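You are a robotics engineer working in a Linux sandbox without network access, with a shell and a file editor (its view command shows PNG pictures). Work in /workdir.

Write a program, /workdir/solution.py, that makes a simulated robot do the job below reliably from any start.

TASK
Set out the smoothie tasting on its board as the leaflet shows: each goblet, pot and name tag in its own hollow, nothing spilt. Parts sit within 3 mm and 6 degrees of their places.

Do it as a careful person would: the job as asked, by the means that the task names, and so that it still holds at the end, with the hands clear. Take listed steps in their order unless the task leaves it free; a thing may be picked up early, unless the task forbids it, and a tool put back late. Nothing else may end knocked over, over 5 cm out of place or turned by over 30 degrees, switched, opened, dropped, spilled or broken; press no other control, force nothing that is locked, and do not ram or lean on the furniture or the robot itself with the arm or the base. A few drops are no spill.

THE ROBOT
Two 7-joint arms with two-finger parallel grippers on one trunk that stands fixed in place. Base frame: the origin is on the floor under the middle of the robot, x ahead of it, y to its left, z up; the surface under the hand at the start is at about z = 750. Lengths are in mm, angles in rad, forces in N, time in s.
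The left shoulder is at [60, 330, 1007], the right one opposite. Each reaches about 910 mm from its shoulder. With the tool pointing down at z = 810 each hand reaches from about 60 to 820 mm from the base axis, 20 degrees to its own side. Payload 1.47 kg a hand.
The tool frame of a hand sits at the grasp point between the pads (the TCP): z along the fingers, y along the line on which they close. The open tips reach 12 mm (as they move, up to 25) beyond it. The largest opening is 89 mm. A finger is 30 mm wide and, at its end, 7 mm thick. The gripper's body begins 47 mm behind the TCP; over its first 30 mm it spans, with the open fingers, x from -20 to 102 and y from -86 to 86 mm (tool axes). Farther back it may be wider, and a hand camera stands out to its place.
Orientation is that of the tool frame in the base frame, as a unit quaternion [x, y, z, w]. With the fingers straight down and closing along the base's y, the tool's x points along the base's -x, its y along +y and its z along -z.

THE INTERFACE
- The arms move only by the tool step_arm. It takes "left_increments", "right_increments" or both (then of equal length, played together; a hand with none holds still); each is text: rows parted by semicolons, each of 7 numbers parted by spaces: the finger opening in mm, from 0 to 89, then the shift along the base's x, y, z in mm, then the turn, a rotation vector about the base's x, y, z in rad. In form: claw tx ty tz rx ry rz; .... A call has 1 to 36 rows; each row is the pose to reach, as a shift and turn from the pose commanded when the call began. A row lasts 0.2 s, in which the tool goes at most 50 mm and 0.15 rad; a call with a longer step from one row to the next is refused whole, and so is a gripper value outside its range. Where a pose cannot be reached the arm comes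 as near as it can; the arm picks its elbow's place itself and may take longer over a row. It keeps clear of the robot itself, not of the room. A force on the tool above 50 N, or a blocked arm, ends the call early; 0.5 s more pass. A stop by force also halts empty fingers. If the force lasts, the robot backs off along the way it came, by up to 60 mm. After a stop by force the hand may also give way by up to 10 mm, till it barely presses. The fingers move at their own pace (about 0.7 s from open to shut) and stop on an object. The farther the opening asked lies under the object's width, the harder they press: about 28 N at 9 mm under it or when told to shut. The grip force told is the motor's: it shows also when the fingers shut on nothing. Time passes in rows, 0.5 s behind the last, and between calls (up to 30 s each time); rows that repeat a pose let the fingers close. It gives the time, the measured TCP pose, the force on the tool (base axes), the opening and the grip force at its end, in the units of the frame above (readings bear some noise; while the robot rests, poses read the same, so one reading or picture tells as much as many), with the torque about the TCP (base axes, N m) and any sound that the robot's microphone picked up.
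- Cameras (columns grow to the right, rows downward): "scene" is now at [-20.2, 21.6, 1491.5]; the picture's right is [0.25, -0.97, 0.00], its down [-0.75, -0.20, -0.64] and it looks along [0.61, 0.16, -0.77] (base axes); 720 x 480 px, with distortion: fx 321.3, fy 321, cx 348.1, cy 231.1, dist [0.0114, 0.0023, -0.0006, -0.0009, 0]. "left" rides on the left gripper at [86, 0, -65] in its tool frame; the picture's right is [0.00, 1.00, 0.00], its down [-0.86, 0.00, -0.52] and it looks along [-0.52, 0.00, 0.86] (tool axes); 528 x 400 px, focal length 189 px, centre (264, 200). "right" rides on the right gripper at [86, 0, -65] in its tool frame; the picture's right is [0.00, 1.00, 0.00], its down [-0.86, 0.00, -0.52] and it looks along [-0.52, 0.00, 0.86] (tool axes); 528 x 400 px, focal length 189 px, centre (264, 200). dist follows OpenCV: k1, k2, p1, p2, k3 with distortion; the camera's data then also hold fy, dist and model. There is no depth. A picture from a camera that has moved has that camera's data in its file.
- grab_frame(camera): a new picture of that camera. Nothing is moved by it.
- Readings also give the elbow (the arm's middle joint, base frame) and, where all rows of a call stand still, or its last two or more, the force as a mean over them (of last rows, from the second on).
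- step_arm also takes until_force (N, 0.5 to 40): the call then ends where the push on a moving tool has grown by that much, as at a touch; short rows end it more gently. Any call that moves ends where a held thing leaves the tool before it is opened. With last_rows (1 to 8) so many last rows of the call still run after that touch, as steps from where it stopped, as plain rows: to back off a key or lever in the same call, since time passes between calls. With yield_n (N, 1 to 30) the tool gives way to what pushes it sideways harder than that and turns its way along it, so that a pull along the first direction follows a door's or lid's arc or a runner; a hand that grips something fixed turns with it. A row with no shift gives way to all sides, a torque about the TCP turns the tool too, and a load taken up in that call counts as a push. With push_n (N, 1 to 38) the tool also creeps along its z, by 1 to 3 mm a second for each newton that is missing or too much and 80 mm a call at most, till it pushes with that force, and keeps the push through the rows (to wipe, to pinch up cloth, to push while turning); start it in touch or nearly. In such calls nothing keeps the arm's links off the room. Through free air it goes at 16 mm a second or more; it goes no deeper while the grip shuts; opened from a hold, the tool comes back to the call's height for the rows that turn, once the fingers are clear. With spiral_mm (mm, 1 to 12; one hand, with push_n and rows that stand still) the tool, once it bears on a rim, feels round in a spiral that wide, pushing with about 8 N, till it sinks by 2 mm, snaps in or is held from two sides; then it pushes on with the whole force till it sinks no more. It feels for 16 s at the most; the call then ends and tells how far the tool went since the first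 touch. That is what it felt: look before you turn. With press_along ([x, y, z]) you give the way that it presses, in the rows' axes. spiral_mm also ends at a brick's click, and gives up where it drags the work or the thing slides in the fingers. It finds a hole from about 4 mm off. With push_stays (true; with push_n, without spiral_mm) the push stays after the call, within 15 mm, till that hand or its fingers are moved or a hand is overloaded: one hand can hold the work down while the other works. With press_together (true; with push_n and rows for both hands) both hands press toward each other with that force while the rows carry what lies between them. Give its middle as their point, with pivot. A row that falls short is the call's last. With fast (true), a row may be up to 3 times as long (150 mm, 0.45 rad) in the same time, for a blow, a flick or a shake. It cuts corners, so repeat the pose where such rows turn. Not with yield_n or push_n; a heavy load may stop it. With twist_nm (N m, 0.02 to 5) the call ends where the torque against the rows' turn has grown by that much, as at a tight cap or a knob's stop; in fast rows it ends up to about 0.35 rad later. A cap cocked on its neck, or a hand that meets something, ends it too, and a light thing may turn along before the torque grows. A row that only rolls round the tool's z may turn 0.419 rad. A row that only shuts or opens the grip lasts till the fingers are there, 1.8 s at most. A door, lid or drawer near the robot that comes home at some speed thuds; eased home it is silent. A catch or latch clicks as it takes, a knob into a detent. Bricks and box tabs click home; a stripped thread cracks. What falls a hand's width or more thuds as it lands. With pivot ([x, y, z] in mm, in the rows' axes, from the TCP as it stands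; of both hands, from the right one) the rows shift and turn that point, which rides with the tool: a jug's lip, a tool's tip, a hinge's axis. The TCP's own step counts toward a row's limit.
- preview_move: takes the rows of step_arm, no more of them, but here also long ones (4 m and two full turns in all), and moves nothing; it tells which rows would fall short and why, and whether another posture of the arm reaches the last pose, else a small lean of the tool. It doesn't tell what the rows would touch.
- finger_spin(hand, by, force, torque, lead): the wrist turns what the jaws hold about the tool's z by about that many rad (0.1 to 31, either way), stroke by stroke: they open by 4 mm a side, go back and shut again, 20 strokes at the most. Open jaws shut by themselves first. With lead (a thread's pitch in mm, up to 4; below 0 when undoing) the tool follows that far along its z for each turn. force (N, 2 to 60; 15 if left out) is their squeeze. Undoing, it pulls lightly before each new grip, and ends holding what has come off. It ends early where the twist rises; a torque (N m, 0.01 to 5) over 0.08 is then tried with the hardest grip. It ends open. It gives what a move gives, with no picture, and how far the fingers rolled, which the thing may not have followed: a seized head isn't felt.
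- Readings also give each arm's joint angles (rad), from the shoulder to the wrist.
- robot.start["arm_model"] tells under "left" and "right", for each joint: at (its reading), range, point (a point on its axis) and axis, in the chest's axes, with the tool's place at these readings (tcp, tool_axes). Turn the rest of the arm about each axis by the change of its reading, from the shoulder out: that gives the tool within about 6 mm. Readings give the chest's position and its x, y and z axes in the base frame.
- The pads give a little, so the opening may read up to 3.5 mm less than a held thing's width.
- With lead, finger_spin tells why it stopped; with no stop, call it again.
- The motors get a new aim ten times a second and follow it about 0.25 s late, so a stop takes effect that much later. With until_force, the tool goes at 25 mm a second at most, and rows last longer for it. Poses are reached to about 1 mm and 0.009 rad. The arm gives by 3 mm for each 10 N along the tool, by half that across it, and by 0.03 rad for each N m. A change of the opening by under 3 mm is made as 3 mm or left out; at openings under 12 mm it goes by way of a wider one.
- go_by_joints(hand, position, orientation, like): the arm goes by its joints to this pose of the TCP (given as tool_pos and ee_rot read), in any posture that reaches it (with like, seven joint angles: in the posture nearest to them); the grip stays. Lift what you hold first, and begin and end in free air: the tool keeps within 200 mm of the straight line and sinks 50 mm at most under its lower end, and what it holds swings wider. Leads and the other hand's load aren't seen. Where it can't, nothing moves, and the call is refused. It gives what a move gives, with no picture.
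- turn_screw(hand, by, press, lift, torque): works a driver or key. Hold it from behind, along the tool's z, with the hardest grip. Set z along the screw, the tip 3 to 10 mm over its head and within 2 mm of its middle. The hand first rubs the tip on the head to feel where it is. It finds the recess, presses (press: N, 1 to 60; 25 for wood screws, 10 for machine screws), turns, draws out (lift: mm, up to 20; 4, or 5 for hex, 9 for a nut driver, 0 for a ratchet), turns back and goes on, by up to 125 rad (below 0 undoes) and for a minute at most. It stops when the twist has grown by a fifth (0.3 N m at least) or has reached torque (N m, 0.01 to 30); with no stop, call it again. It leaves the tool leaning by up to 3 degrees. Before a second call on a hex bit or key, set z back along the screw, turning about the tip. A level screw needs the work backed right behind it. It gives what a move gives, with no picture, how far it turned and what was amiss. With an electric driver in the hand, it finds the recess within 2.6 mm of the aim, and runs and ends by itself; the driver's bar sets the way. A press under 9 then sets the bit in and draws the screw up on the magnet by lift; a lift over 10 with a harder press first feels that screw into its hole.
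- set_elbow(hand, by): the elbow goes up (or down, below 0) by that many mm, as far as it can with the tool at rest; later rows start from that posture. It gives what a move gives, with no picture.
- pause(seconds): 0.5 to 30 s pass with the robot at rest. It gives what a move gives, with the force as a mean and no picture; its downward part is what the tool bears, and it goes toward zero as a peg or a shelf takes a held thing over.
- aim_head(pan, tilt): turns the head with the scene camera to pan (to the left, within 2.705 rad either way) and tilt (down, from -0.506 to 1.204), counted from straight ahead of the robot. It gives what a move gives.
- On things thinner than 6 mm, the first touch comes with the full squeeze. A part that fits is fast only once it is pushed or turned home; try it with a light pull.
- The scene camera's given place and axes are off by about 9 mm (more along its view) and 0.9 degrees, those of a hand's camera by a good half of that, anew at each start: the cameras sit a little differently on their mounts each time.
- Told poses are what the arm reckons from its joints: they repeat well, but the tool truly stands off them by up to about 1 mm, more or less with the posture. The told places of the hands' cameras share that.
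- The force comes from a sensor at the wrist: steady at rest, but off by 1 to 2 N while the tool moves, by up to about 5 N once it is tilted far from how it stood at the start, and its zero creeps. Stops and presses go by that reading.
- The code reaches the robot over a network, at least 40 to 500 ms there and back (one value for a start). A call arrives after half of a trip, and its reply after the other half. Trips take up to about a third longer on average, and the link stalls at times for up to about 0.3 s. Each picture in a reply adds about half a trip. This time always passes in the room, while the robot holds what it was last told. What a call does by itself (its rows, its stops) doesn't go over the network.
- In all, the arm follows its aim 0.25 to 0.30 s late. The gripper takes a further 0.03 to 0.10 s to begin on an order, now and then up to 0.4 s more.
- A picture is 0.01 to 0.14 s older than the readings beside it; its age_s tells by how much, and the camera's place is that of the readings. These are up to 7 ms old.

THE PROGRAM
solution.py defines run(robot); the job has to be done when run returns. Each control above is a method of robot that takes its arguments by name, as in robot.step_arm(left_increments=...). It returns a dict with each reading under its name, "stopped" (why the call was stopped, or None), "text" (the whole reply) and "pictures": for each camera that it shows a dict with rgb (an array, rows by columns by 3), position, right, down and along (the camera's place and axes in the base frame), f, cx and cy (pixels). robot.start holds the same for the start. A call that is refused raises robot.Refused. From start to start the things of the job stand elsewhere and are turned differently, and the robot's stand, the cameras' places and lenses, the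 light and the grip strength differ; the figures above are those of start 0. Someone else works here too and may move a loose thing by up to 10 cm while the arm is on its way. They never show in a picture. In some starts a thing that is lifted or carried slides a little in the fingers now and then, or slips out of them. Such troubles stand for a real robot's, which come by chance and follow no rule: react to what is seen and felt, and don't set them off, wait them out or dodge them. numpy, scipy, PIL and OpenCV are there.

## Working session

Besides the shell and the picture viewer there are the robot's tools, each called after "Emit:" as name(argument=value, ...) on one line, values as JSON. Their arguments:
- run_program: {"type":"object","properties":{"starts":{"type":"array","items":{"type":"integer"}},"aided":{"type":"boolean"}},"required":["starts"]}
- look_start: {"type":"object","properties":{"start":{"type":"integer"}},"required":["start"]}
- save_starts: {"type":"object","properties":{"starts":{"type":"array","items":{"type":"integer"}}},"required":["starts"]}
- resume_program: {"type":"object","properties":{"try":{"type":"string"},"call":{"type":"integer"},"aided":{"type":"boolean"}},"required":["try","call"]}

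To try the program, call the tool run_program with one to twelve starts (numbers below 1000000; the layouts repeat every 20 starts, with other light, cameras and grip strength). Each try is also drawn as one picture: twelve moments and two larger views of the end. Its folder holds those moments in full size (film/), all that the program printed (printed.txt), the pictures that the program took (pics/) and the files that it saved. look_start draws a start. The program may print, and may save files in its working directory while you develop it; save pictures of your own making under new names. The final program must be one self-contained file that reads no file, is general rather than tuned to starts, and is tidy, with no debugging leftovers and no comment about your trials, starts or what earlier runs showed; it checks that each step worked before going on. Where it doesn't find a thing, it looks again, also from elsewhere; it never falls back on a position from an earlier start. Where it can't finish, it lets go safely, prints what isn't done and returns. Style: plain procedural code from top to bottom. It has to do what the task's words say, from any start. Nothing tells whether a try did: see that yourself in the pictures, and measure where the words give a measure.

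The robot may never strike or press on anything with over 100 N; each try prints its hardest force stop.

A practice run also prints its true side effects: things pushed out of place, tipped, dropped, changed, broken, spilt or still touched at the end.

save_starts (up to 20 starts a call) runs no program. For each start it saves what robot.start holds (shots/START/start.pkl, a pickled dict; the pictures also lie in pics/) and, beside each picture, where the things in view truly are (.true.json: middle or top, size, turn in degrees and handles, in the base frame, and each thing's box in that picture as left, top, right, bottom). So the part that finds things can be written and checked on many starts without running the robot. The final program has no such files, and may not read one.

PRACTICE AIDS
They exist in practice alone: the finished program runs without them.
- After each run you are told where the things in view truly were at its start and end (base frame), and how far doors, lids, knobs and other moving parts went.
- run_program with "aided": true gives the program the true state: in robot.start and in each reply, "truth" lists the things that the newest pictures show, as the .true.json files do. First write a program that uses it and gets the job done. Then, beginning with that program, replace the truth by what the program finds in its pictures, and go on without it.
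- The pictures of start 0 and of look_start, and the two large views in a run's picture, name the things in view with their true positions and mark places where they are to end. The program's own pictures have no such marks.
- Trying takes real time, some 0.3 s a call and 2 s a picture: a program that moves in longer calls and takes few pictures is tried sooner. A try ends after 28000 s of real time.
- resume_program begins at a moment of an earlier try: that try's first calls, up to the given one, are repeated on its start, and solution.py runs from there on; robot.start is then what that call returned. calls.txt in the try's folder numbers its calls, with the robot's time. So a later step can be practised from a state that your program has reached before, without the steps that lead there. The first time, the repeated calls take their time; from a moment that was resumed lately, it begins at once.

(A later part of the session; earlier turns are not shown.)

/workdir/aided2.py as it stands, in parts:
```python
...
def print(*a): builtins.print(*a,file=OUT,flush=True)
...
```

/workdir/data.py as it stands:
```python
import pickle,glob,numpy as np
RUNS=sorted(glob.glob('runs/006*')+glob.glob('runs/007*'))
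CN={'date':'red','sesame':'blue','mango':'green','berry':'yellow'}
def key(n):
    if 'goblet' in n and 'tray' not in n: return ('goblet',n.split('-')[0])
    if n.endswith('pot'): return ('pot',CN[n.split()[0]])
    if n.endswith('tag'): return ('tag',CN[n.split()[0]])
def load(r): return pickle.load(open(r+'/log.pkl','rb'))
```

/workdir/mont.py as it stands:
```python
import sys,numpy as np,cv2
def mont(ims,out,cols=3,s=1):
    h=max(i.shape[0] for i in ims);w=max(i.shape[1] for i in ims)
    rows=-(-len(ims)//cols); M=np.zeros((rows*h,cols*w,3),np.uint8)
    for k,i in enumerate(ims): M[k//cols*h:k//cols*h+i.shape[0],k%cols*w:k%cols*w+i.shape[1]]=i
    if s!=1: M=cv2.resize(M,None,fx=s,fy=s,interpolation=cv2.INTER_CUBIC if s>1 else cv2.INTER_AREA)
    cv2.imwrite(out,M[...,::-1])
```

View /workdir/pics/b.png

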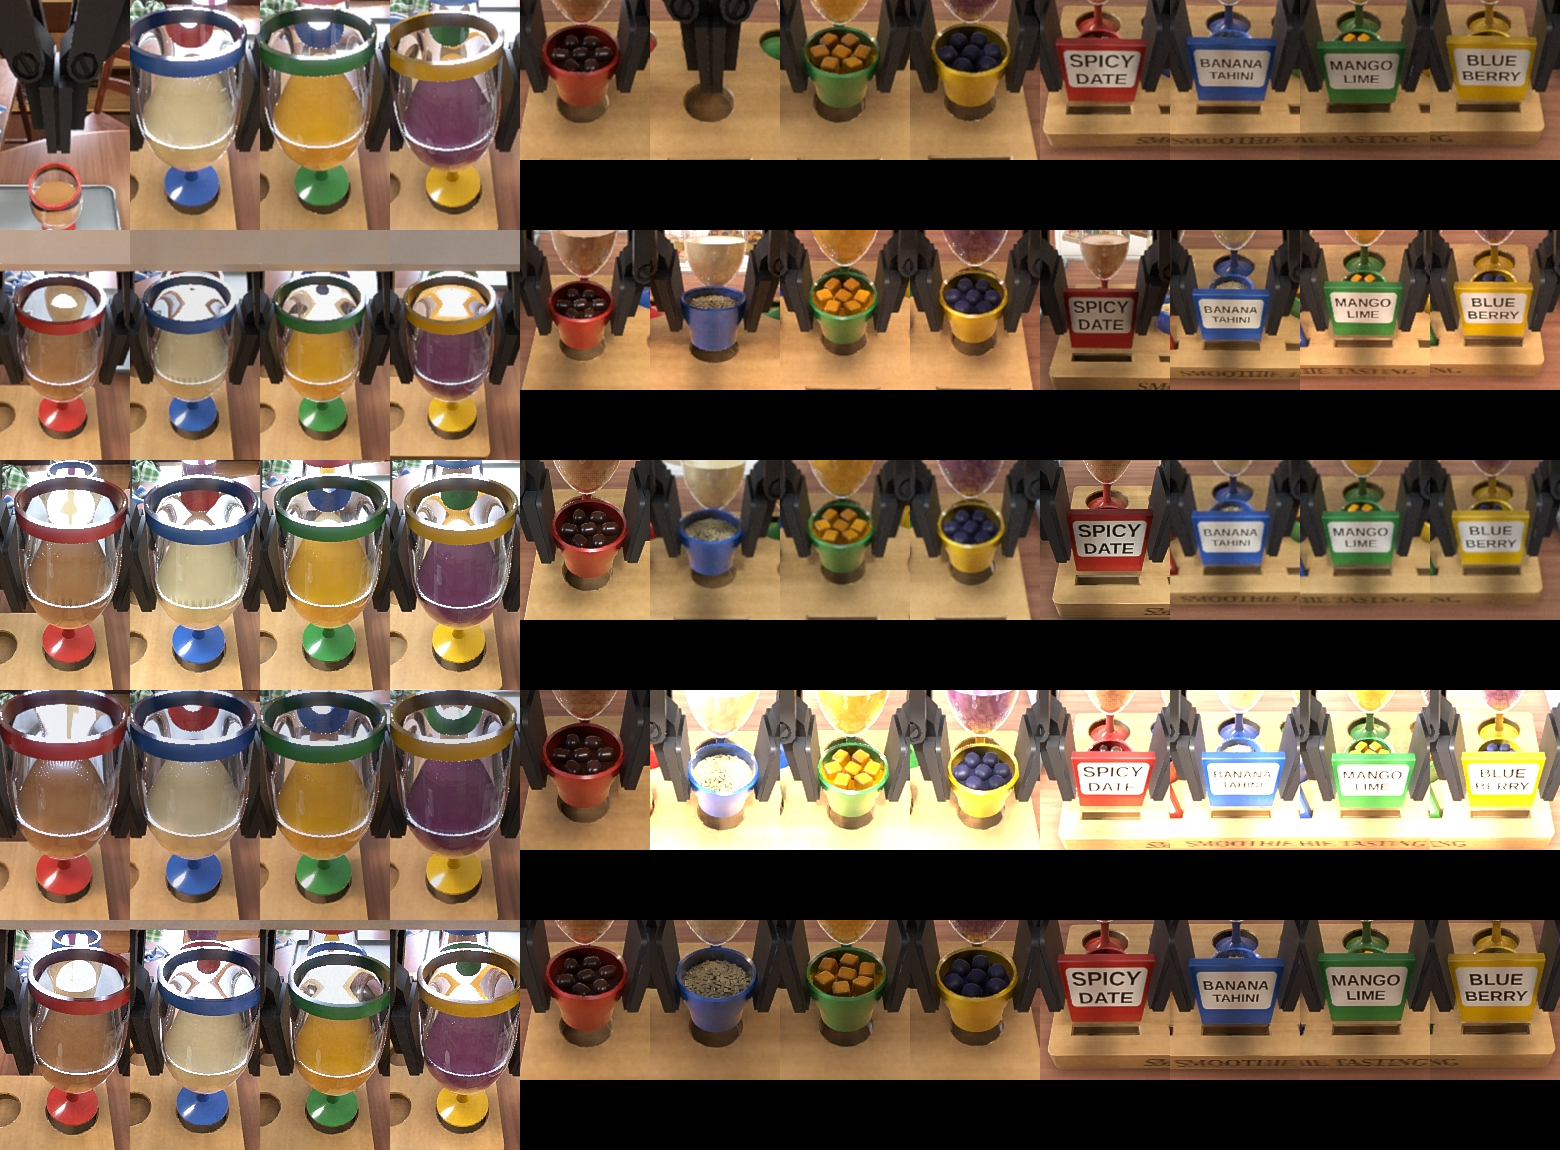

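```bash
cd /workdir; cat > v2.py <<'E'
from data import *
import cv2
from mont import mont
ims=[]
for r in RUNS:
    L=load(r)
    ims+=[L[2]['pic']['rgb'][::-1,::-1],L[6]['pic']['rgb'][::-1,::-1],cv2.resize(L[0]['pic']['rgb'][60:360,150:546],(528,400))]
    print(r,[ (round(l['pic']['f']),np.round(l['pic']['cx'],1)) for l in (L[2],L[6],L[0])],np.round(L[0]['pic']['dist'],3))
mont(ims,'pics/b.png',6,.5)
E
python3 v2.py
```

```text
runs/006_start1 [(189, np.float64(264.0)), (189, np.float64(264.0)), (325, np.float64(348.1))] [ 0.011  0.002 -0.001 -0.001  0.   ]
runs/006_start14 [(189, np.float64(264.0)), (189, np.float64(264.0)), (326, np.float64(348.1))] [ 0.011  0.002 -0.001 -0.001  0.   ]
runs/006_start16 [(189, np.float64(264.0)), (189, np.float64(264.0)), (344, np.float64(348.1))] [ 0.011  0.002 -0.001 -0.001  0.   ]
runs/006_start8 [(189, np.float64(264.0)), (189, np.float64(264.0)), (308, np.float64(348.1))] [ 0.011  0.002 -0.001 -0.001  0.   ]
runs/007_start0 [(189, np.float64(264.0)), (189, np.float64(264.0)), (321, np.float64(348.1))] [ 0.011  0.002 -0.001 -0.001  0.   ]
runs/007_start10 [(189, np.float64(264.0)), (189, np.float64(264.0)), (284, np.float64(348.1))] [ 0.011  0.002 -0.001 -0.001  0.   ]
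runs/007_start11 [(189, np.float64(264.0)), (189, np.float64(264.0)), (370, np.float64(348.1))] [ 0.011  0.002 -0.001 -0.001  0.   ]
runs/007_start12 [(189, np.float64(264.0)), (189, np.float64(264.0)), (278, np.float64(348.1))] [ 0.011  0.002 -0.001 -0.001  0.   ]
runs/007_start13 [(189, np.float64(264.0)), (189, np.float64(264.0)), (343, np.float64(348.1))] [ 0.011  0.002 -0.001 -0.001  0.   ]
runs/007_start15 [(189, np.float64(264.0)), (189, np.float64(264.0)), (312, np.float64(348.1))] [ 0.011  0.002 -0.001 -0.001  0.   ]
runs/007_start3 [(189, np.float64(264.0)), (189, np.float64(264.0)), (375, np.float64(348.1))] [ 0.011  0.002 -0.001 -0.001  0.   ]
runs/007_start4 [(189, np.float64(264.0)), (189, np.float64(264.0)), (376, np.float64(348.1))] [ 0.011  0.002 -0.001 -0.001  0.   ]
runs/007_start5 [(189, np.float64(264.0)), (189, np.float64(264.0)), (297, np.float64(348.1))] [ 0.011  0.002 -0.001 -0.001  0.   ]
runs/007_start6 [(189, np.float64(264.0)), (189, np.float64(264.0)), (324, np.float64(348.1))] [ 0.011  0.002 -0.001 -0.001  0.   ]
runs/007_start7 [(189, np.float64(264.0)), (189, np.float64(264.0)), (383, np.float64(348.1))] [ 0.011  0.002 -0.001 -0.001  0.   ]
runs/007_start9 [(189, np.float64(264.0)), (189, np.float64(264.0)), (311, np.float64(348.1))] [ 0.011  0.002 -0.001 -0.001  0.   ]
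```

View /workdir/pics/b.png

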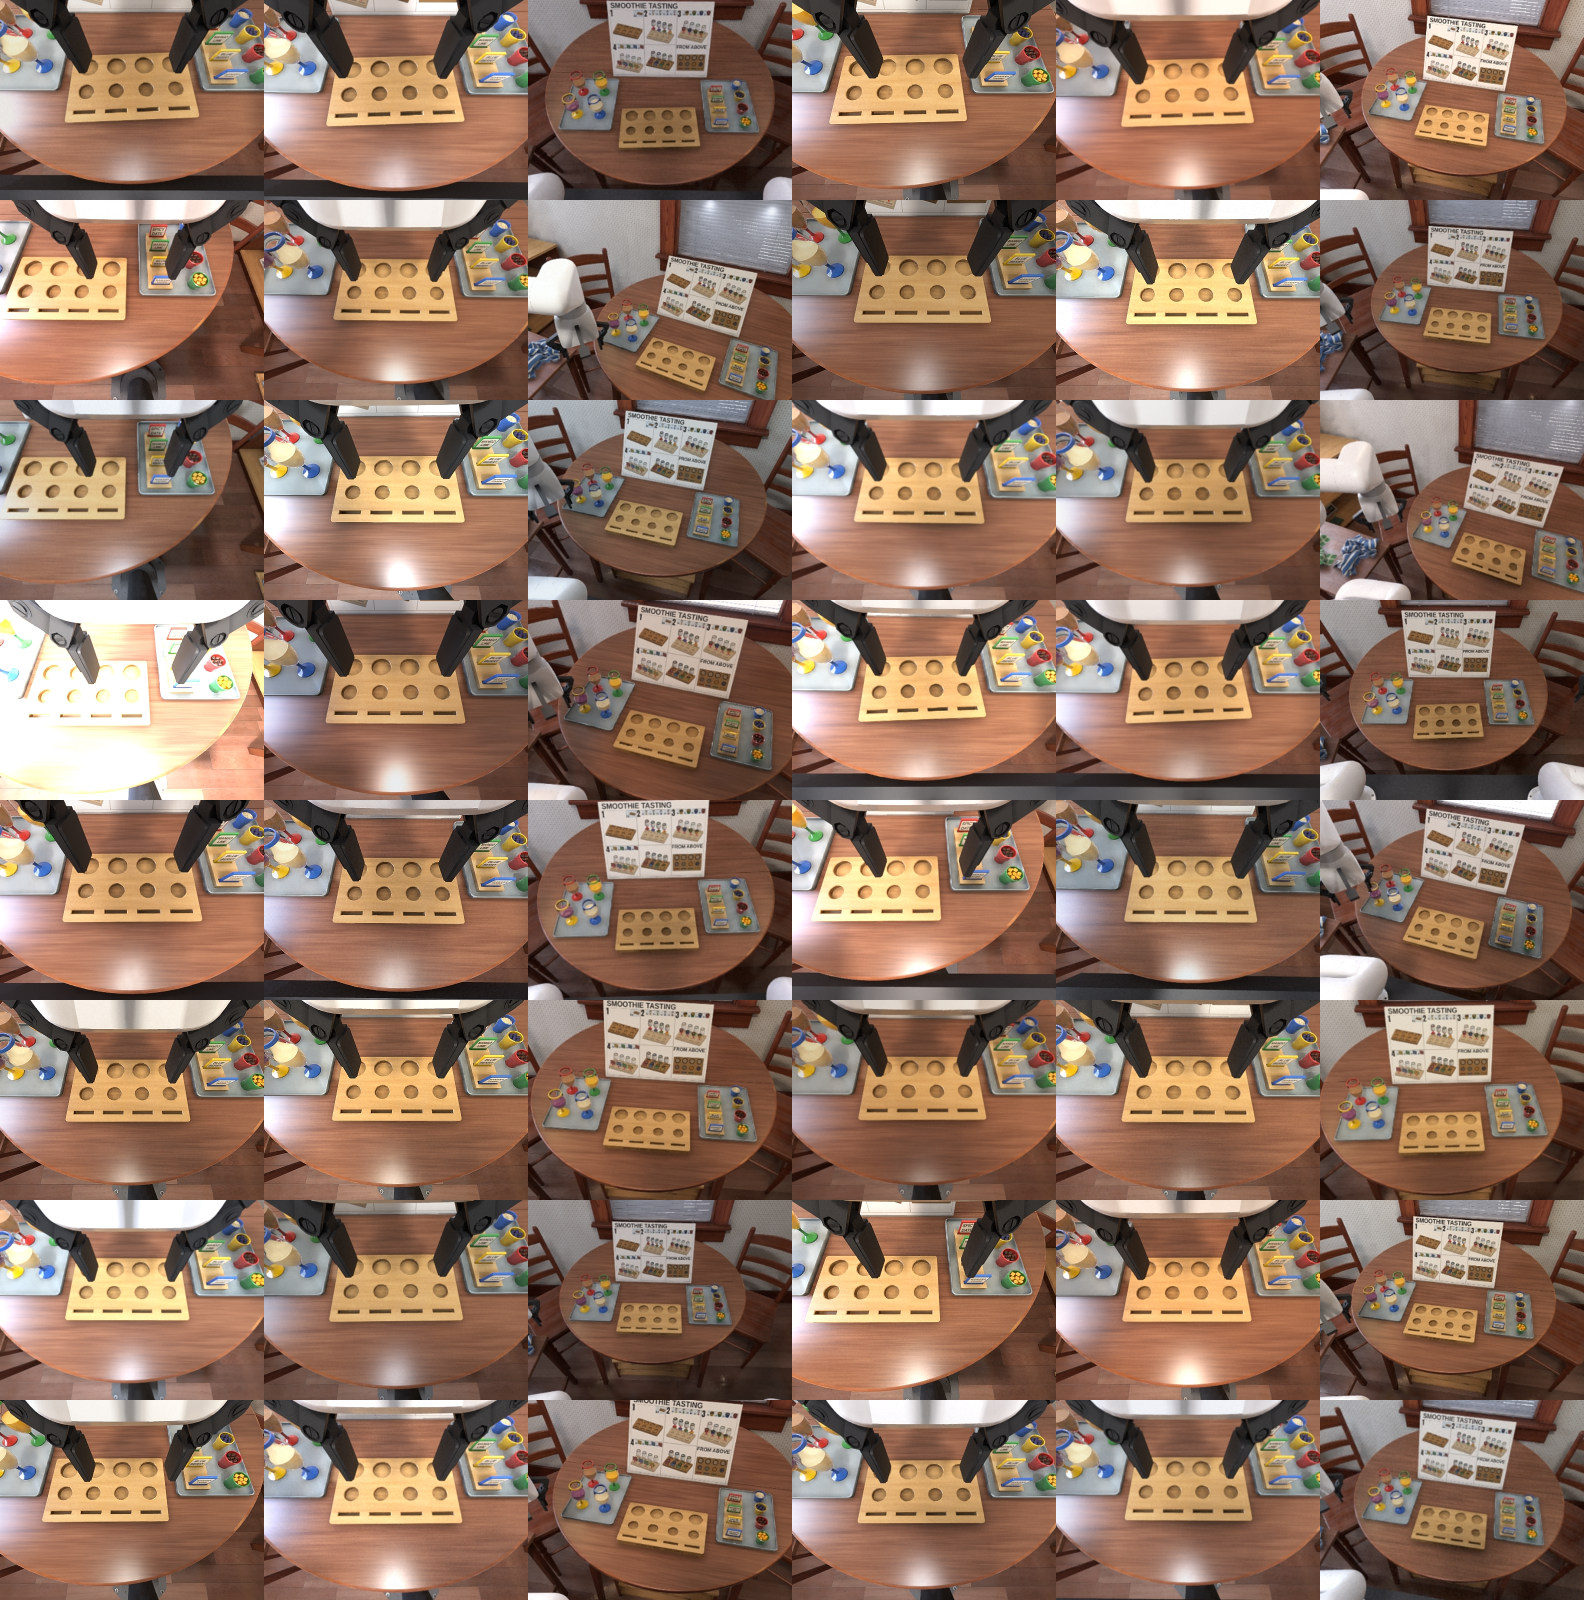

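```bash
cd /workdir; cat > v2.py <<'E'
from data import *
import cv2
from mont import mont
L=load('runs/007_start11')
R=[l for l in L if l['hand']=='right']
print([(l['tag'],round(l['pic']['rgb'].mean())) for l in R])
s=pickle.load(open('shots/11/start.pkl','rb'))
mont([s['pictures']['right']['rgb'][::-1,::-1]]+[R[i]['pic']['rgb'][::-1,::-1] for i in (0,1,2,3,4,5,16,17)],'pics/b.png',3)
for k in range(20):
    s=pickle.load(open(f'shots/{k}/start.pkl','rb'))
    print(k,[(round(p['rgb'].mean()),round((p['rgb'].max(2)>250).mean(),2)) for p in s['pictures'].values()],np.round(s['right_tool_pos']),np.round(s['left_tool_pos']))
E
python3 v2.py
```

```text
[('cal', 208), ('cal', 223), ('cal', 225), ('survey', 206), ('pre sesame pot', 218), ('over sesame pot', 225), ('post sesame pot', 229), ('pre mango pot', 205), ('over mango pot', 220), ('post mango pot', 224), ('pre berry pot', 217), ('over berry pot', 216), ('post berry pot', 216), ('pre date name tag', 224), ('over date name tag', 221), ('post date name tag', 219), ('pre sesame name tag', 206), ('over sesame name tag', 227), ('post sesame name tag', 227), ('pre mango name tag', 225), ('over mango name tag', 223), ('post mango name tag', 221), ('pre berry name tag', 212), ('over berry name tag', 225), ('post berry name tag', 213), ('end', 210)]
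0 [(98, np.float64(0.01)), (113, np.float64(0.04)), (119, np.float64(0.1))] [ 380.  -94. 1086.] [ 393.  246. 1094.]
1 [(106, np.float64(0.01)), (99, np.float64(0.0)), (125, np.float64(0.0))] [ 411. -396. 1064.] [ 494.    6. 1042.]
2 [(108, np.float64(0.02)), (114, np.float64(0.0)), (118, np.float64(0.0))] [ 459. -277. 1018.] [447. 119. 998.]
3 [(90, np.float64(0.0)), (104, np.float64(0.01)), (122, np.float64(0.11))] [ 385. -258. 1103.] [ 374.  116. 1091.]
4 [(102, np.float64(0.0)), (111, np.float64(0.0)), (123, np.float64(0.08))] [ 484. -434.  996.] [ 457.   74. 1027.]
5 [(106, np.float64(0.0)), (130, np.float64(0.12)), (104, np.float64(0.0))] [ 425. -279. 1077.] [ 454.   89. 1029.]
6 [(114, np.float64(0.07)), (114, np.float64(0.09)), (121, np.float64(0.09))] [ 372. -124. 1092.] [ 416.  202. 1031.]
7 [(103, np.float64(0.03)), (117, np.float64(0.08)), (118, np.float64(0.01))] [ 402. -229. 1059.] [ 425.  184. 1083.]
8 [(108, np.float64(0.0)), (111, np.float64(0.02)), (148, np.float64(0.19))] [ 414. -208. 1078.] [452. 100. 999.]
9 [(114, np.float64(0.06)), (122, np.float64(0.07)), (117, np.float64(0.01))] [ 571. -341.  995.] [ 387.   59. 1083.]
10 [(109, np.float64(0.02)), (124, np.float64(0.04)), (115, np.float64(0.0))] [ 543. -324. 1012.] [ 526.   97. 1002.]
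11 [(105, np.float64(0.05)), (210, np.float64(0.65)), (111, np.float64(0.0))] [ 438. -150. 1019.] [ 429.  175. 1047.]
12 [(109, np.float64(0.0)), (138, np.float64(0.14)), (136, np.float64(0.03))] [ 462. -463. 1010.] [461.  42. 994.]
13 [(118, np.float64(0.07)), (112, np.float64(0.01)), (125, np.float64(0.02))] [ 459. -446. 1001.] [461.  45. 997.]
14 [(133, np.float64(0.16)), (115, np.float64(0.08)), (126, np.float64(0.12))] [ 350. -175. 1103.] [ 421.  191. 1057.]
15 [(114, np.float64(0.08)), (124, np.float64(0.1)), (124, np.float64(0.01))] [ 442. -136. 1062.] [ 425.  183. 1042.]
16 [(113, np.float64(0.03)), (140, np.float64(0.2)), (128, np.float64(0.11))] [ 379. -572. 1070.] [ 463.  305. 1042.]
17 [(117, np.float64(0.09)), (120, np.float64(0.1)), (119, np.float64(0.06))] [ 444. -329. 1019.] [ 437.  152. 1066.]
18 [(102, np.float64(0.0)), (132, np.float64(0.14)), (115, np.float64(0.03))] [ 430. -170. 1053.] [ 365.  142. 1084.]
19 [(107, np.float64(0.01)), (124, np.float64(0.1)), (104, np.float64(0.0))] [ 402. -229. 1038.] [ 457.   74. 1045.]
```

View /workdir/pics/b.png

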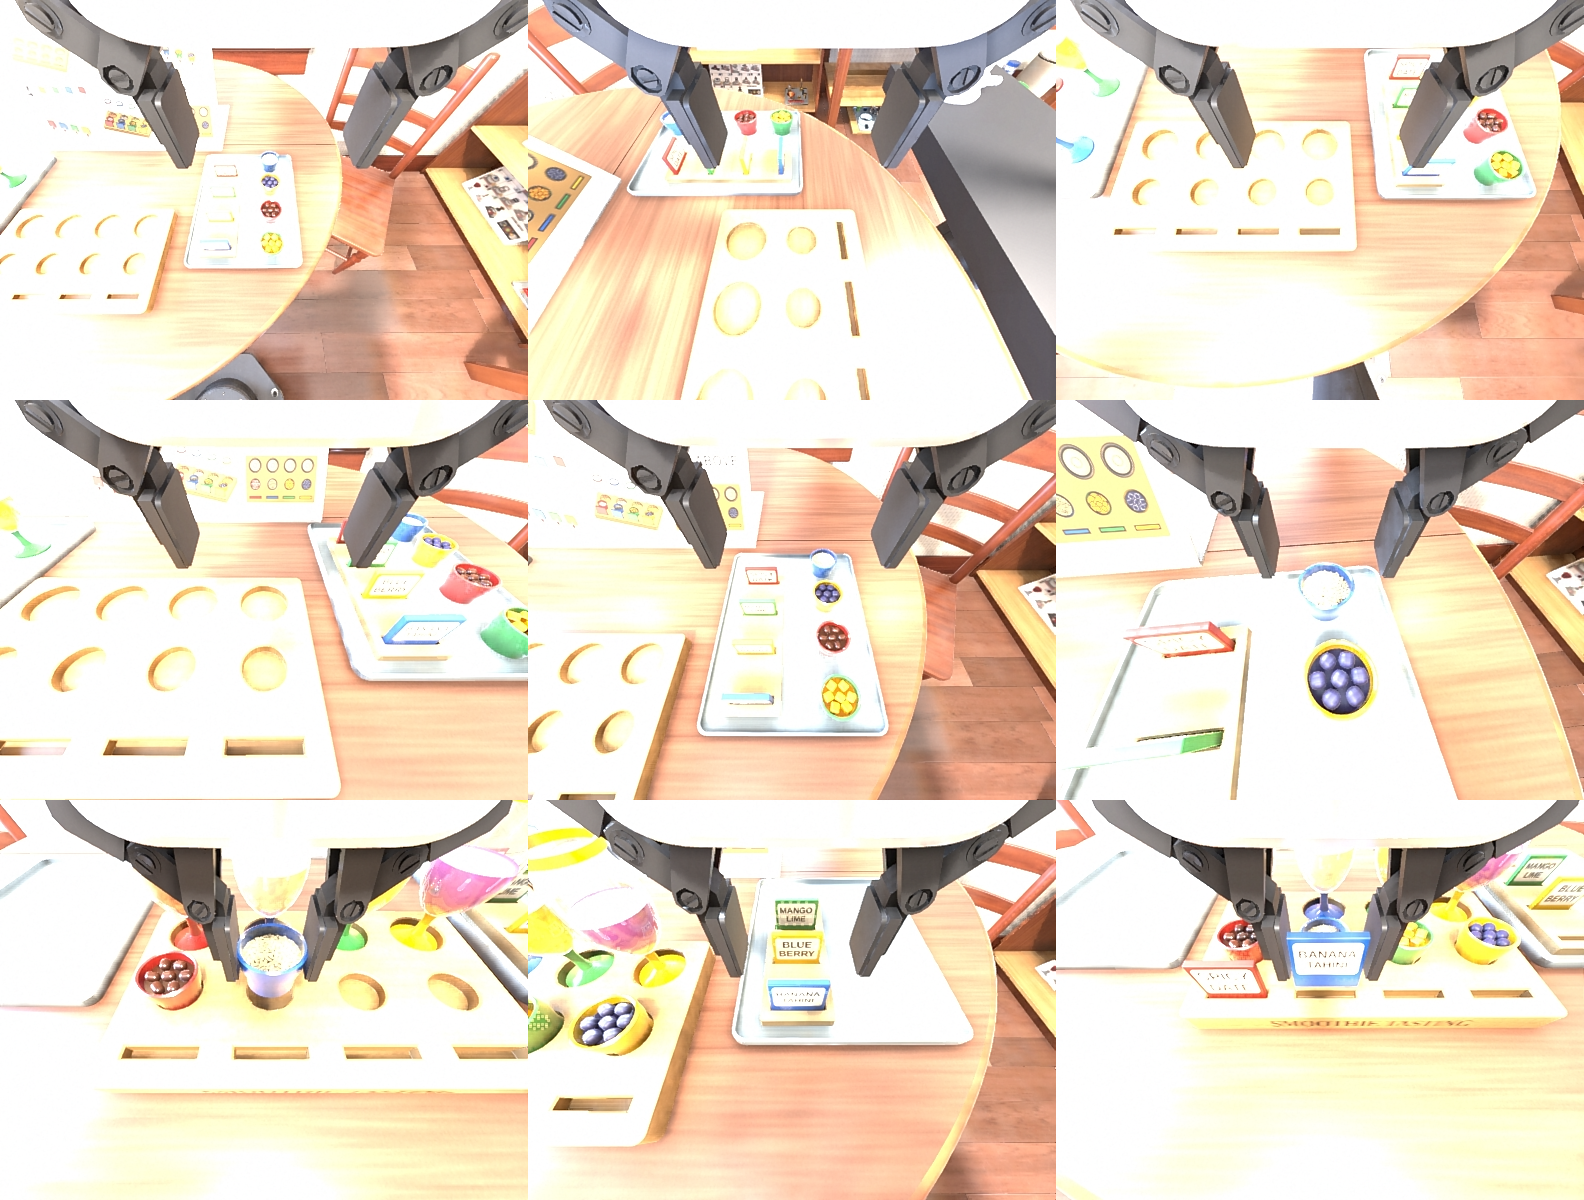

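Emit:
save_starts(starts=[900000,900001,900002,900003,900004,900005,900006,900007,900008,900009,900010,900011,900012,900013,900014,900015,900016,900017,900018,900019])

```text
shots/900000: start.pkl, pics/000_scene.true.json, pics/000_right.true.json, pics/000_left.true.json
shots/900001: start.pkl, pics/000_scene.true.json, pics/000_right.true.json, pics/000_left.true.json
shots/900002: start.pkl, pics/000_scene.true.json, pics/000_right.true.json, pics/000_left.true.json
shots/900003: start.pkl, pics/000_scene.true.json, pics/000_right.true.json, pics/000_left.true.json
shots/900004: start.pkl, pics/000_scene.true.json, pics/000_right.true.json, pics/000_left.true.json
shots/900005: start.pkl, pics/000_scene.true.json, pics/000_right.true.json, pics/000_left.true.json
shots/900006: start.pkl, pics/000_scene.true.json, pics/000_right.true.json, pics/000_left.true.json
shots/900007: start.pkl, pics/000_scene.true.json, pics/000_right.true.json, pics/000_left.true.json
shots/900008: start.pkl, pics/000_scene.true.json, pics/000_right.true.json, pics/000_left.true.json
shots/900009: start.pkl, pics/000_scene.true.json, pics/000_right.true.json, pics/000_left.true.json
shots/900010: start.pkl, pics/000_scene.true.json, pics/000_right.true.json, pics/000_left.true.json
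shots/900011: start.pkl, pics/000_scene.true.json, pics/000_right.true.json, pics/000_left.true.json
shots/900012: start.pkl, pics/000_scene.true.json, pics/000_right.true.json, pics/000_left.true.json
shots/900013: start.pkl, pics/000_scene.true.json, pics/000_right.true.json, pics/000_left.true.json
shots/900014: start.pkl, pics/000_scene.true.json, pics/000_right.true.json, pics/000_left.true.json
shots/900015: start.pkl, pics/000_scene.true.json, pics/000_right.true.json, pics/000_left.true.json
shots/900016: start.pkl, pics/000_scene.true.json, pics/000_right.true.json, pics/000_left.true.json
shots/900017: start.pkl, pics/000_scene.true.json, pics/000_right.true.json, pics/000_left.true.json
shots/900018: start.pkl, pics/000_scene.true.json, pics/000_right.true.json, pics/000_left.true.json
shots/900019: start.pkl, pics/000_scene.true.json, pics/000_right.true.json, pics/000_left.true.json
```

Emit:
save_starts(starts=[900020,900021,900022,900023,900024,900025,900026,900027,900028,900029,900030,900031,900032,900033,900034,900035,900036,900037,900038,900039])

```text
shots/900020: start.pkl, pics/000_scene.true.json, pics/000_right.true.json, pics/000_left.true.json
shots/900021: start.pkl, pics/000_scene.true.json, pics/000_right.true.json, pics/000_left.true.json
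shots/900022: start.pkl, pics/000_scene.true.json, pics/000_right.true.json, pics/000_left.true.json
shots/900023: start.pkl, pics/000_scene.true.json, pics/000_right.true.json, pics/000_left.true.json
shots/900024: start.pkl, pics/000_scene.true.json, pics/000_right.true.json, pics/000_left.true.json
shots/900025: start.pkl, pics/000_scene.true.json, pics/000_right.true.json, pics/000_left.true.json
shots/900026: start.pkl, pics/000_scene.true.json, pics/000_right.true.json, pics/000_left.true.json
shots/900027: start.pkl, pics/000_scene.true.json, pics/000_right.true.json, pics/000_left.true.json
shots/900028: start.pkl, pics/000_scene.true.json, pics/000_right.true.json, pics/000_left.true.json
shots/900029: start.pkl, pics/000_scene.true.json, pics/000_right.true.json, pics/000_left.true.json
shots/900030: start.pkl, pics/000_scene.true.json, pics/000_right.true.json, pics/000_left.true.json
shots/900031: start.pkl, pics/000_scene.true.json, pics/000_right.true.json, pics/000_left.true.json
shots/900032: start.pkl, pics/000_scene.true.json, pics/000_right.true.json, pics/000_left.true.json
shots/900033: start.pkl, pics/000_scene.true.json, pics/000_right.true.json, pics/000_left.true.json
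shots/900034: start.pkl, pics/000_scene.true.json, pics/000_right.true.json, pics/000_left.true.json
shots/900035: start.pkl, pics/000_scene.true.json, pics/000_right.true.json, pics/000_left.true.json
shots/900036: start.pkl, pics/000_scene.true.json, pics/000_right.true.json, pics/000_left.true.json
shots/900037: start.pkl, pics/000_scene.true.json, pics/000_right.true.json, pics/000_left.true.json
shots/900038: start.pkl, pics/000_scene.true.json, pics/000_right.true.json, pics/000_left.true.json
shots/900039: start.pkl, pics/000_scene.true.json, pics/000_right.true.json, pics/000_left.true.json
```

Emit:
save_starts(starts=[900040,900041,900042,900043,900044,900045,900046,900047,900048,900049,900050,900051,900052,900053,900054,900055,900056,900057,900058,900059])

```text
shots/900040: start.pkl, pics/000_scene.true.json, pics/000_right.true.json, pics/000_left.true.json
shots/900041: start.pkl, pics/000_scene.true.json, pics/000_right.true.json, pics/000_left.true.json
shots/900042: start.pkl, pics/000_scene.true.json, pics/000_right.true.json, pics/000_left.true.json
shots/900043: start.pkl, pics/000_scene.true.json, pics/000_right.true.json, pics/000_left.true.json
shots/900044: start.pkl, pics/000_scene.true.json, pics/000_right.true.json, pics/000_left.true.json
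shots/900045: start.pkl, pics/000_scene.true.json, pics/000_right.true.json, pics/000_left.true.json
shots/900046: start.pkl, pics/000_scene.true.json, pics/000_right.true.json, pics/000_left.true.json
shots/900047: start.pkl, pics/000_scene.true.json, pics/000_right.true.json, pics/000_left.true.json
shots/900048: start.pkl, pics/000_scene.true.json, pics/000_right.true.json, pics/000_left.true.json
shots/900049: start.pkl, pics/000_scene.true.json, pics/000_right.true.json, pics/000_left.true.json
shots/900050: start.pkl, pics/000_scene.true.json, pics/000_right.true.json, pics/000_left.true.json
shots/900051: start.pkl, pics/000_scene.true.json, pics/000_right.true.json, pics/000_left.true.json
shots/900052: start.pkl, pics/000_scene.true.json, pics/000_right.true.json, pics/000_left.true.json
shots/900053: start.pkl, pics/000_scene.true.json, pics/000_right.true.json, pics/000_left.true.json
shots/900054: start.pkl, pics/000_scene.true.json, pics/000_right.true.json, pics/000_left.true.json
shots/900055: start.pkl, pics/000_scene.true.json, pics/000_right.true.json, pics/000_left.true.json
shots/900056: start.pkl, pics/000_scene.true.json, pics/000_right.true.json, pics/000_left.true.json
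shots/900057: start.pkl, pics/000_scene.true.json, pics/000_right.true.json, pics/000_left.true.json
shots/900058: start.pkl, pics/000_scene.true.json, pics/000_right.true.json, pics/000_left.true.json
shots/900059: start.pkl, pics/000_scene.true.json, pics/000_right.true.json, pics/000_left.true.json
```

```bash
cd /workdir; cat > v2.py <<'E'
import pickle,glob,os,numpy as np,cv2
from mont import mont
A=[]
for d in glob.glob('shots/*'):
    s=pickle.load(open(d+'/start.pkl','rb'))
    for c,p in s['pictures'].items():
        im=p['rgb']; g=im.astype(np.float32).mean(2)
        A.append((im.mean(),(im.max(2)>250).mean(),np.abs(cv2.Laplacian(cv2.GaussianBlur(g,(0,0),1),cv2.CV_32F)).mean()/im.mean(),im[...,0].mean()/im[...,2].mean(),d,c,cv2.resize(im if c=='scene' else im[::-1,::-1],(528,400))))
sel=[]
for k,sg,n in((0,-1,8),(0,1,4),(2,1,4),(3,1,4),(3,-1,4)):
    S=sorted(A,key=lambda a:sg*a[k])[:n]; sel+=S; print([(round(float(a[k]),3),a[4][6:],a[5]) for a in S])
mont([a[-1] for a in sel],'pics/b.png',6,.5); print(len(A))
E
python3 v2.py
```

```text
[(209.819, '11', 'right'), (147.731, '8', 'left'), (140.463, '16', 'right'), (138.99, '900003', 'right'), (138.821, '900051', 'left'), (138.324, '12', 'right'), (137.845, '900040', 'left'), (135.609, '12', 'left')]
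[(89.789, '3', 'scene'), (90.509, '900048', 'left'), (90.972, '900045', 'right'), (91.855, '900026', 'right')]
[(0.014, '11', 'right'), (0.018, '900021', 'scene'), (0.02, '900030', 'scene'), (0.02, '900029', 'scene')]
[(1.017, '900021', 'scene'), (1.029, '900057', 'scene'), (1.064, '900050', 'scene'), (1.067, '900019', 'scene')]
[(1.755, '900011', 'left'), (1.697, '900007', 'left'), (1.69, '4', 'right'), (1.669, '900009', 'left')]
240
```

View /workdir/pics/b.png

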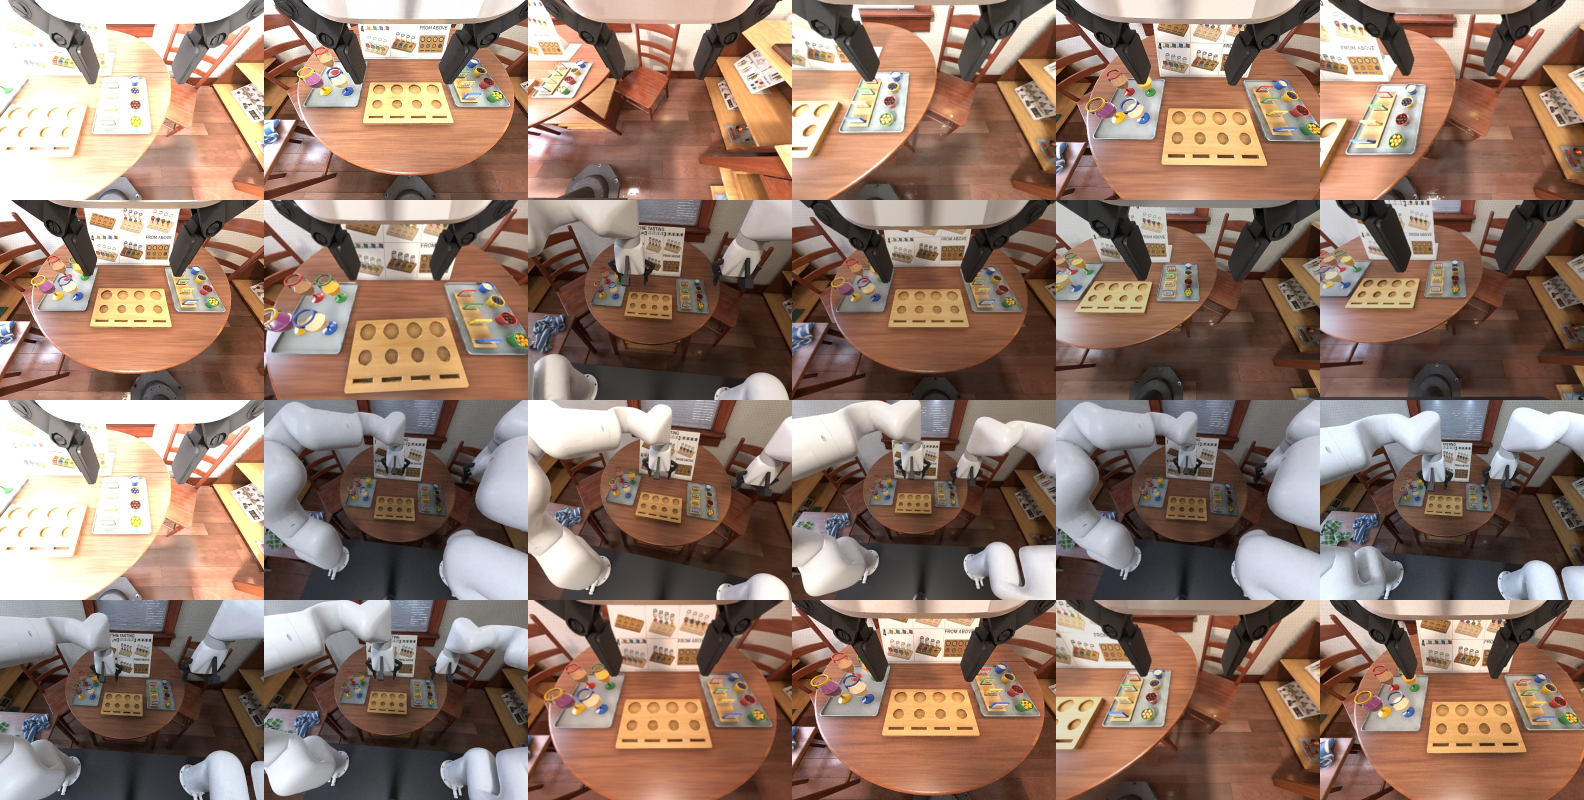

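```bash
cd /workdir; cat > vis.py <<'E'
import cv2
import numpy as np
from scipy.ndimage import gaussian_filter1d
from scipy.optimize import least_squares
from scipy.spatial.transform import Rotation as Rot

COLUMNS = {'red': 105, 'blue': 35, 'green': -35, 'yellow': -105}
ROWS = {'goblet': 50, 'pot': -16, 'tag': -64}
UP = np.array([0., 0., 1.])


def make_view(picture, mount=np.zeros(6)):
    axes = Rot.from_matrix(np.array([picture['right'], picture['down'], picture['along']]).T).as_matrix()
    return {'rgb': picture['rgb'].astype(np.float32),
            'eye': picture['position'] + axes @ mount[:3],
            'axes': axes @ Rot.from_rotvec(mount[3:], degrees=True).as_matrix(),
            'focal': np.array([picture['f'], picture.get('fy', picture['f'])]),
            'centre': np.array([picture['cx'], picture['cy']]) - 0.5,
            'dist': picture.get('dist')}


def project(view, points):
    local = (points - view['eye']) @ view['axes']
    flat = np.clip(local[..., :2] / np.maximum(local[..., 2:], 1e-3), -5, 5)
    if view['dist'] is not None:
        k1, k2, p1, p2, k3 = view['dist']
        r2 = (flat ** 2).sum(-1, keepdims=True)
        flat = flat * (1 + k1 * r2 + k2 * r2 ** 2 + k3 * r2 ** 3 + 2 * flat @ [[p2], [p1]]) + r2 * [p2, p1]
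    return flat * view['focal'] + view['centre']


def sample(view, pixels):
    pixels = pixels.astype(np.float32)
    return cv2.remap(view['rgb'], pixels[..., 0], pixels[..., 1], cv2.INTER_CUBIC, borderMode=cv2.BORDER_REPLICATE).clip(0, 255)


def in_picture(view, pixels):
    return ((pixels > 4) & (pixels < np.array(view['rgb'].shape[1::-1]) - 5)).all(-1)


def tint(rgb, colour):
    r, g, b = np.moveaxis(rgb, -1, 0)
    if colour == 'wood':
        return (g - b / 2) / 255
    lead = {'red': np.minimum(r - b, r - 2 * g + b), 'green': 1.5 * np.minimum(g - r + 10, g - b),
            'blue': np.minimum(b - r, 2 * (b - g)), 'yellow': g - b - np.abs(r - g) / 2}[colour]
    return np.clip(lead / (rgb.max(-1) + 25), 0, 0.6)


def pattern(kind, x, y):
    r = np.hypot(x, y)
    if kind == 'goblet':
        return [(102, abs(r - 21.5) < 2, (abs(r - 29) < 2) | (abs(r - 13) < 2)), (2, abs(r - 17) < 4, abs(r - 29) < 3)]
    if kind == 'pot':
        return [(29, abs(r - 20) < 1.5, (abs(r - 27) < 2) | (r < 11))]
    if kind == 'tag':
        gap = np.maximum(abs(x) - 3, abs(y) - 23)
        return [(43, gap < 0, abs(gap - 6) < 2.5)]
    gap = np.maximum(abs(x) - 85, abs(y) - 145)
    slots = np.min([np.maximum(abs(x - ROWS['tag']) - 4, abs(y - column) - 24) for column in COLUMNS.values()], 0)
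    return [(0, abs(gap + 6) < 5, abs(gap - 8) < 7), (0, abs(slots - 6) < 3, slots < 0)]


def search(views, kind, colour, around, reach, turns=(0,), cell=2.0):
    half = 180 if kind == 'board' else 36
    steps = np.arange(-(half // cell), half // cell + 1) * cell
    ky, kx = np.meshgrid(steps, steps)
    span = np.arange(-((reach + half) // cell), (reach + half) // cell + 1) * cell
    gy, gx = np.meshgrid(around[1] + span, around[0] + span)
    maps = []
    for height, _, _ in pattern(kind, kx, ky):
        total, count = 0, 0
        for view in views:
            pixels = project(view, np.stack([gx, gy, np.full_like(gx, around[2] + height)], -1))
            seen = in_picture(view, pixels)
            total, count = total + tint(sample(view, pixels), colour) * seen, count + seen
        maps.append((total / np.maximum(count, (len(views) + 1) / 2)).astype(np.float32))
    best = (-1, None, None)
    for turn in turns:
        c, s = np.cos(np.radians(turn)), np.sin(np.radians(turn))
        layers = pattern(kind, c * kx + s * ky, c * ky - s * kx)
        score = np.mean([cv2.filter2D(m, -1, on / on.sum() - off / off.sum()) for m, (_, on, off) in zip(maps, layers)], 0)
        score[np.hypot(gx - around[0], gy - around[1]) > reach] = -1
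        k = np.unravel_index(score.argmax(), score.shape)
        if score[k] > best[0]:
            best = (score[k], np.array([gx[k], gy[k], around[2]]), turn)
            global second
            second = score[np.hypot(gx - gx[k], gy - gy[k]) > 30].max(initial=-1)
    return best
E
cat > t1.py <<'E'
from data import *
import vis,time,json
from vis import *
np.set_printoptions(suppress=True,linewidth=200,precision=1)
t0=time.time()
for r in RUNS:
    L=load(r); T=L[0]['truth']; V=[make_view(L[0]['pic'])]
    s,p,a=search(V,'board','wood',[500,0,773],450,range(-44,45,4),3)
    b=T['tasting board']; o='%s %.2f/%.2f %s %d |'%(r[9:],s,vis.second,p[:2]-b['centre'][:2],a-b['yaw']-90)
    for n,t in T.items():
        k=key(n)
        if not k: continue
        s,q,a=search(V,*k,[p[0]+50,p[1],754],480,range(-30,31,15) if k[0]=='tag' else (0,),3)
        e=np.linalg.norm(q[:2]-t['centre'][:2]); 
        if e>35 or s<vis.second*1.2: o+=' %s%s %d(%.2f/%.2f)'%(k[1],k[0],e,s,vis.second)
    print(o)
print(time.time()-t0)
E
python3 t1.py
```

```text
start1 0.14/0.10 [13. -8.] -2 | redpot 15(0.20/0.17) bluetag 15(0.37/0.31) yellowpot 15(0.14/0.14) yellowtag 507(0.23/0.20)
start14 0.27/0.18 [ 9. 12.] -1 | bluepot 589(0.14/0.12) greenpot 583(0.15/0.14) yellowpot 126(0.16/0.14)
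start16 0.21/0.14 [ 2. 12.] 0 | yellowpot 630(0.16/0.15)
start8 0.18/0.13 [-1.  6.] 0 | redtag 13(0.29/0.26) bluepot 602(0.14/0.10) bluetag 10(0.34/0.30) yellowpot 605(0.15/0.13) yellowtag 540(0.22/0.20)
start0 0.19/0.13 [1. 6.] 0 | yellowgoblet 16(0.19/0.19) yellowtag 544(0.21/0.20)
start10 0.18/0.12 [ 12. -21.] 0 | redtag 30(0.30/0.27) bluepot 199(0.08/0.07) bluetag 31(0.30/0.27) greentag 31(0.30/0.27) yellowpot 113(0.15/0.12) yellowtag 493(0.20/0.16)
start11 0.19/0.13 [-15. -19.] 0 | greengoblet 36(0.30/0.07) greenpot 23(0.17/0.15) yellowgoblet 32(0.19/0.17) yellowpot 578(0.18/0.14) yellowtag 482(0.24/0.19)
start12 0.16/0.12 [ 6. -3.] -2 | redtag 9(0.32/0.28) bluepot 580(0.11/0.09) bluetag 7(0.32/0.31) greenpot 6(0.13/0.12) yellowpot 126(0.16/0.13) yellowtag 34(0.26/0.22)
start13 0.18/0.12 [-10. -16.] 0 | redtag 14(0.34/0.29) bluepot 14(0.14/0.12) bluetag 12(0.36/0.30) yellowpot 574(0.17/0.14) yellowtag 479(0.25/0.19)
start15 0.20/0.13 [-7.  1.] -1 | greenpot 13(0.17/0.15) yellowgoblet 6(0.17/0.15) yellowpot 15(0.13/0.12) yellowtag 511(0.24/0.15)
start3 0.21/0.15 [-2. 15.] 0 | bluepot 20(0.13/0.12) bluetag 17(0.31/0.29) greenpot 585(0.16/0.15) yellowpot 20(0.16/0.14) yellowtag 30(0.25/0.24)
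start4 0.19/0.13 [-26.   2.] 0 | redgoblet 37(0.33/0.15) redpot 35(0.18/0.14) redtag 37(0.32/0.29) bluepot 597(0.14/0.12) bluetag 27(0.31/0.29) greengoblet 36(0.31/0.06) greenpot 31(0.16/0.15) yellowpot 585(0.19/0.15) yellowtag 506(0.23/0.22)
start5 0.18/0.12 [ -1. -12.] 0 | redtag 13(0.31/0.29) bluepot 585(0.16/0.10) bluetag 439(0.29/0.29) greenpot 10(0.15/0.14) greentag 13(0.32/0.27) yellowpot 590(0.15/0.12) yellowtag 525(0.22/0.21)
start6 0.24/0.16 [ -4. -16.] 0 | bluepot 563(0.14/0.13) bluetag 18(0.31/0.28) greenpot 547(0.14/0.14) yellowpot 133(0.18/0.16)
start7 0.22/0.15 [ 22. -11.] 0 | bluepot 565(0.16/0.16) greenpot 567(0.19/0.17) yellowpot 32(0.18/0.17) yellowtag 49(0.29/0.24)
start9 0.18/0.12 [ 6. 24.] 0 | redtag 22(0.31/0.29) bluetag 22(0.34/0.30) yellowgoblet 35(0.24/0.16) yellowpot 25(0.13/0.11) yellowtag 568(0.23/0.19)
11.042707681655884
```

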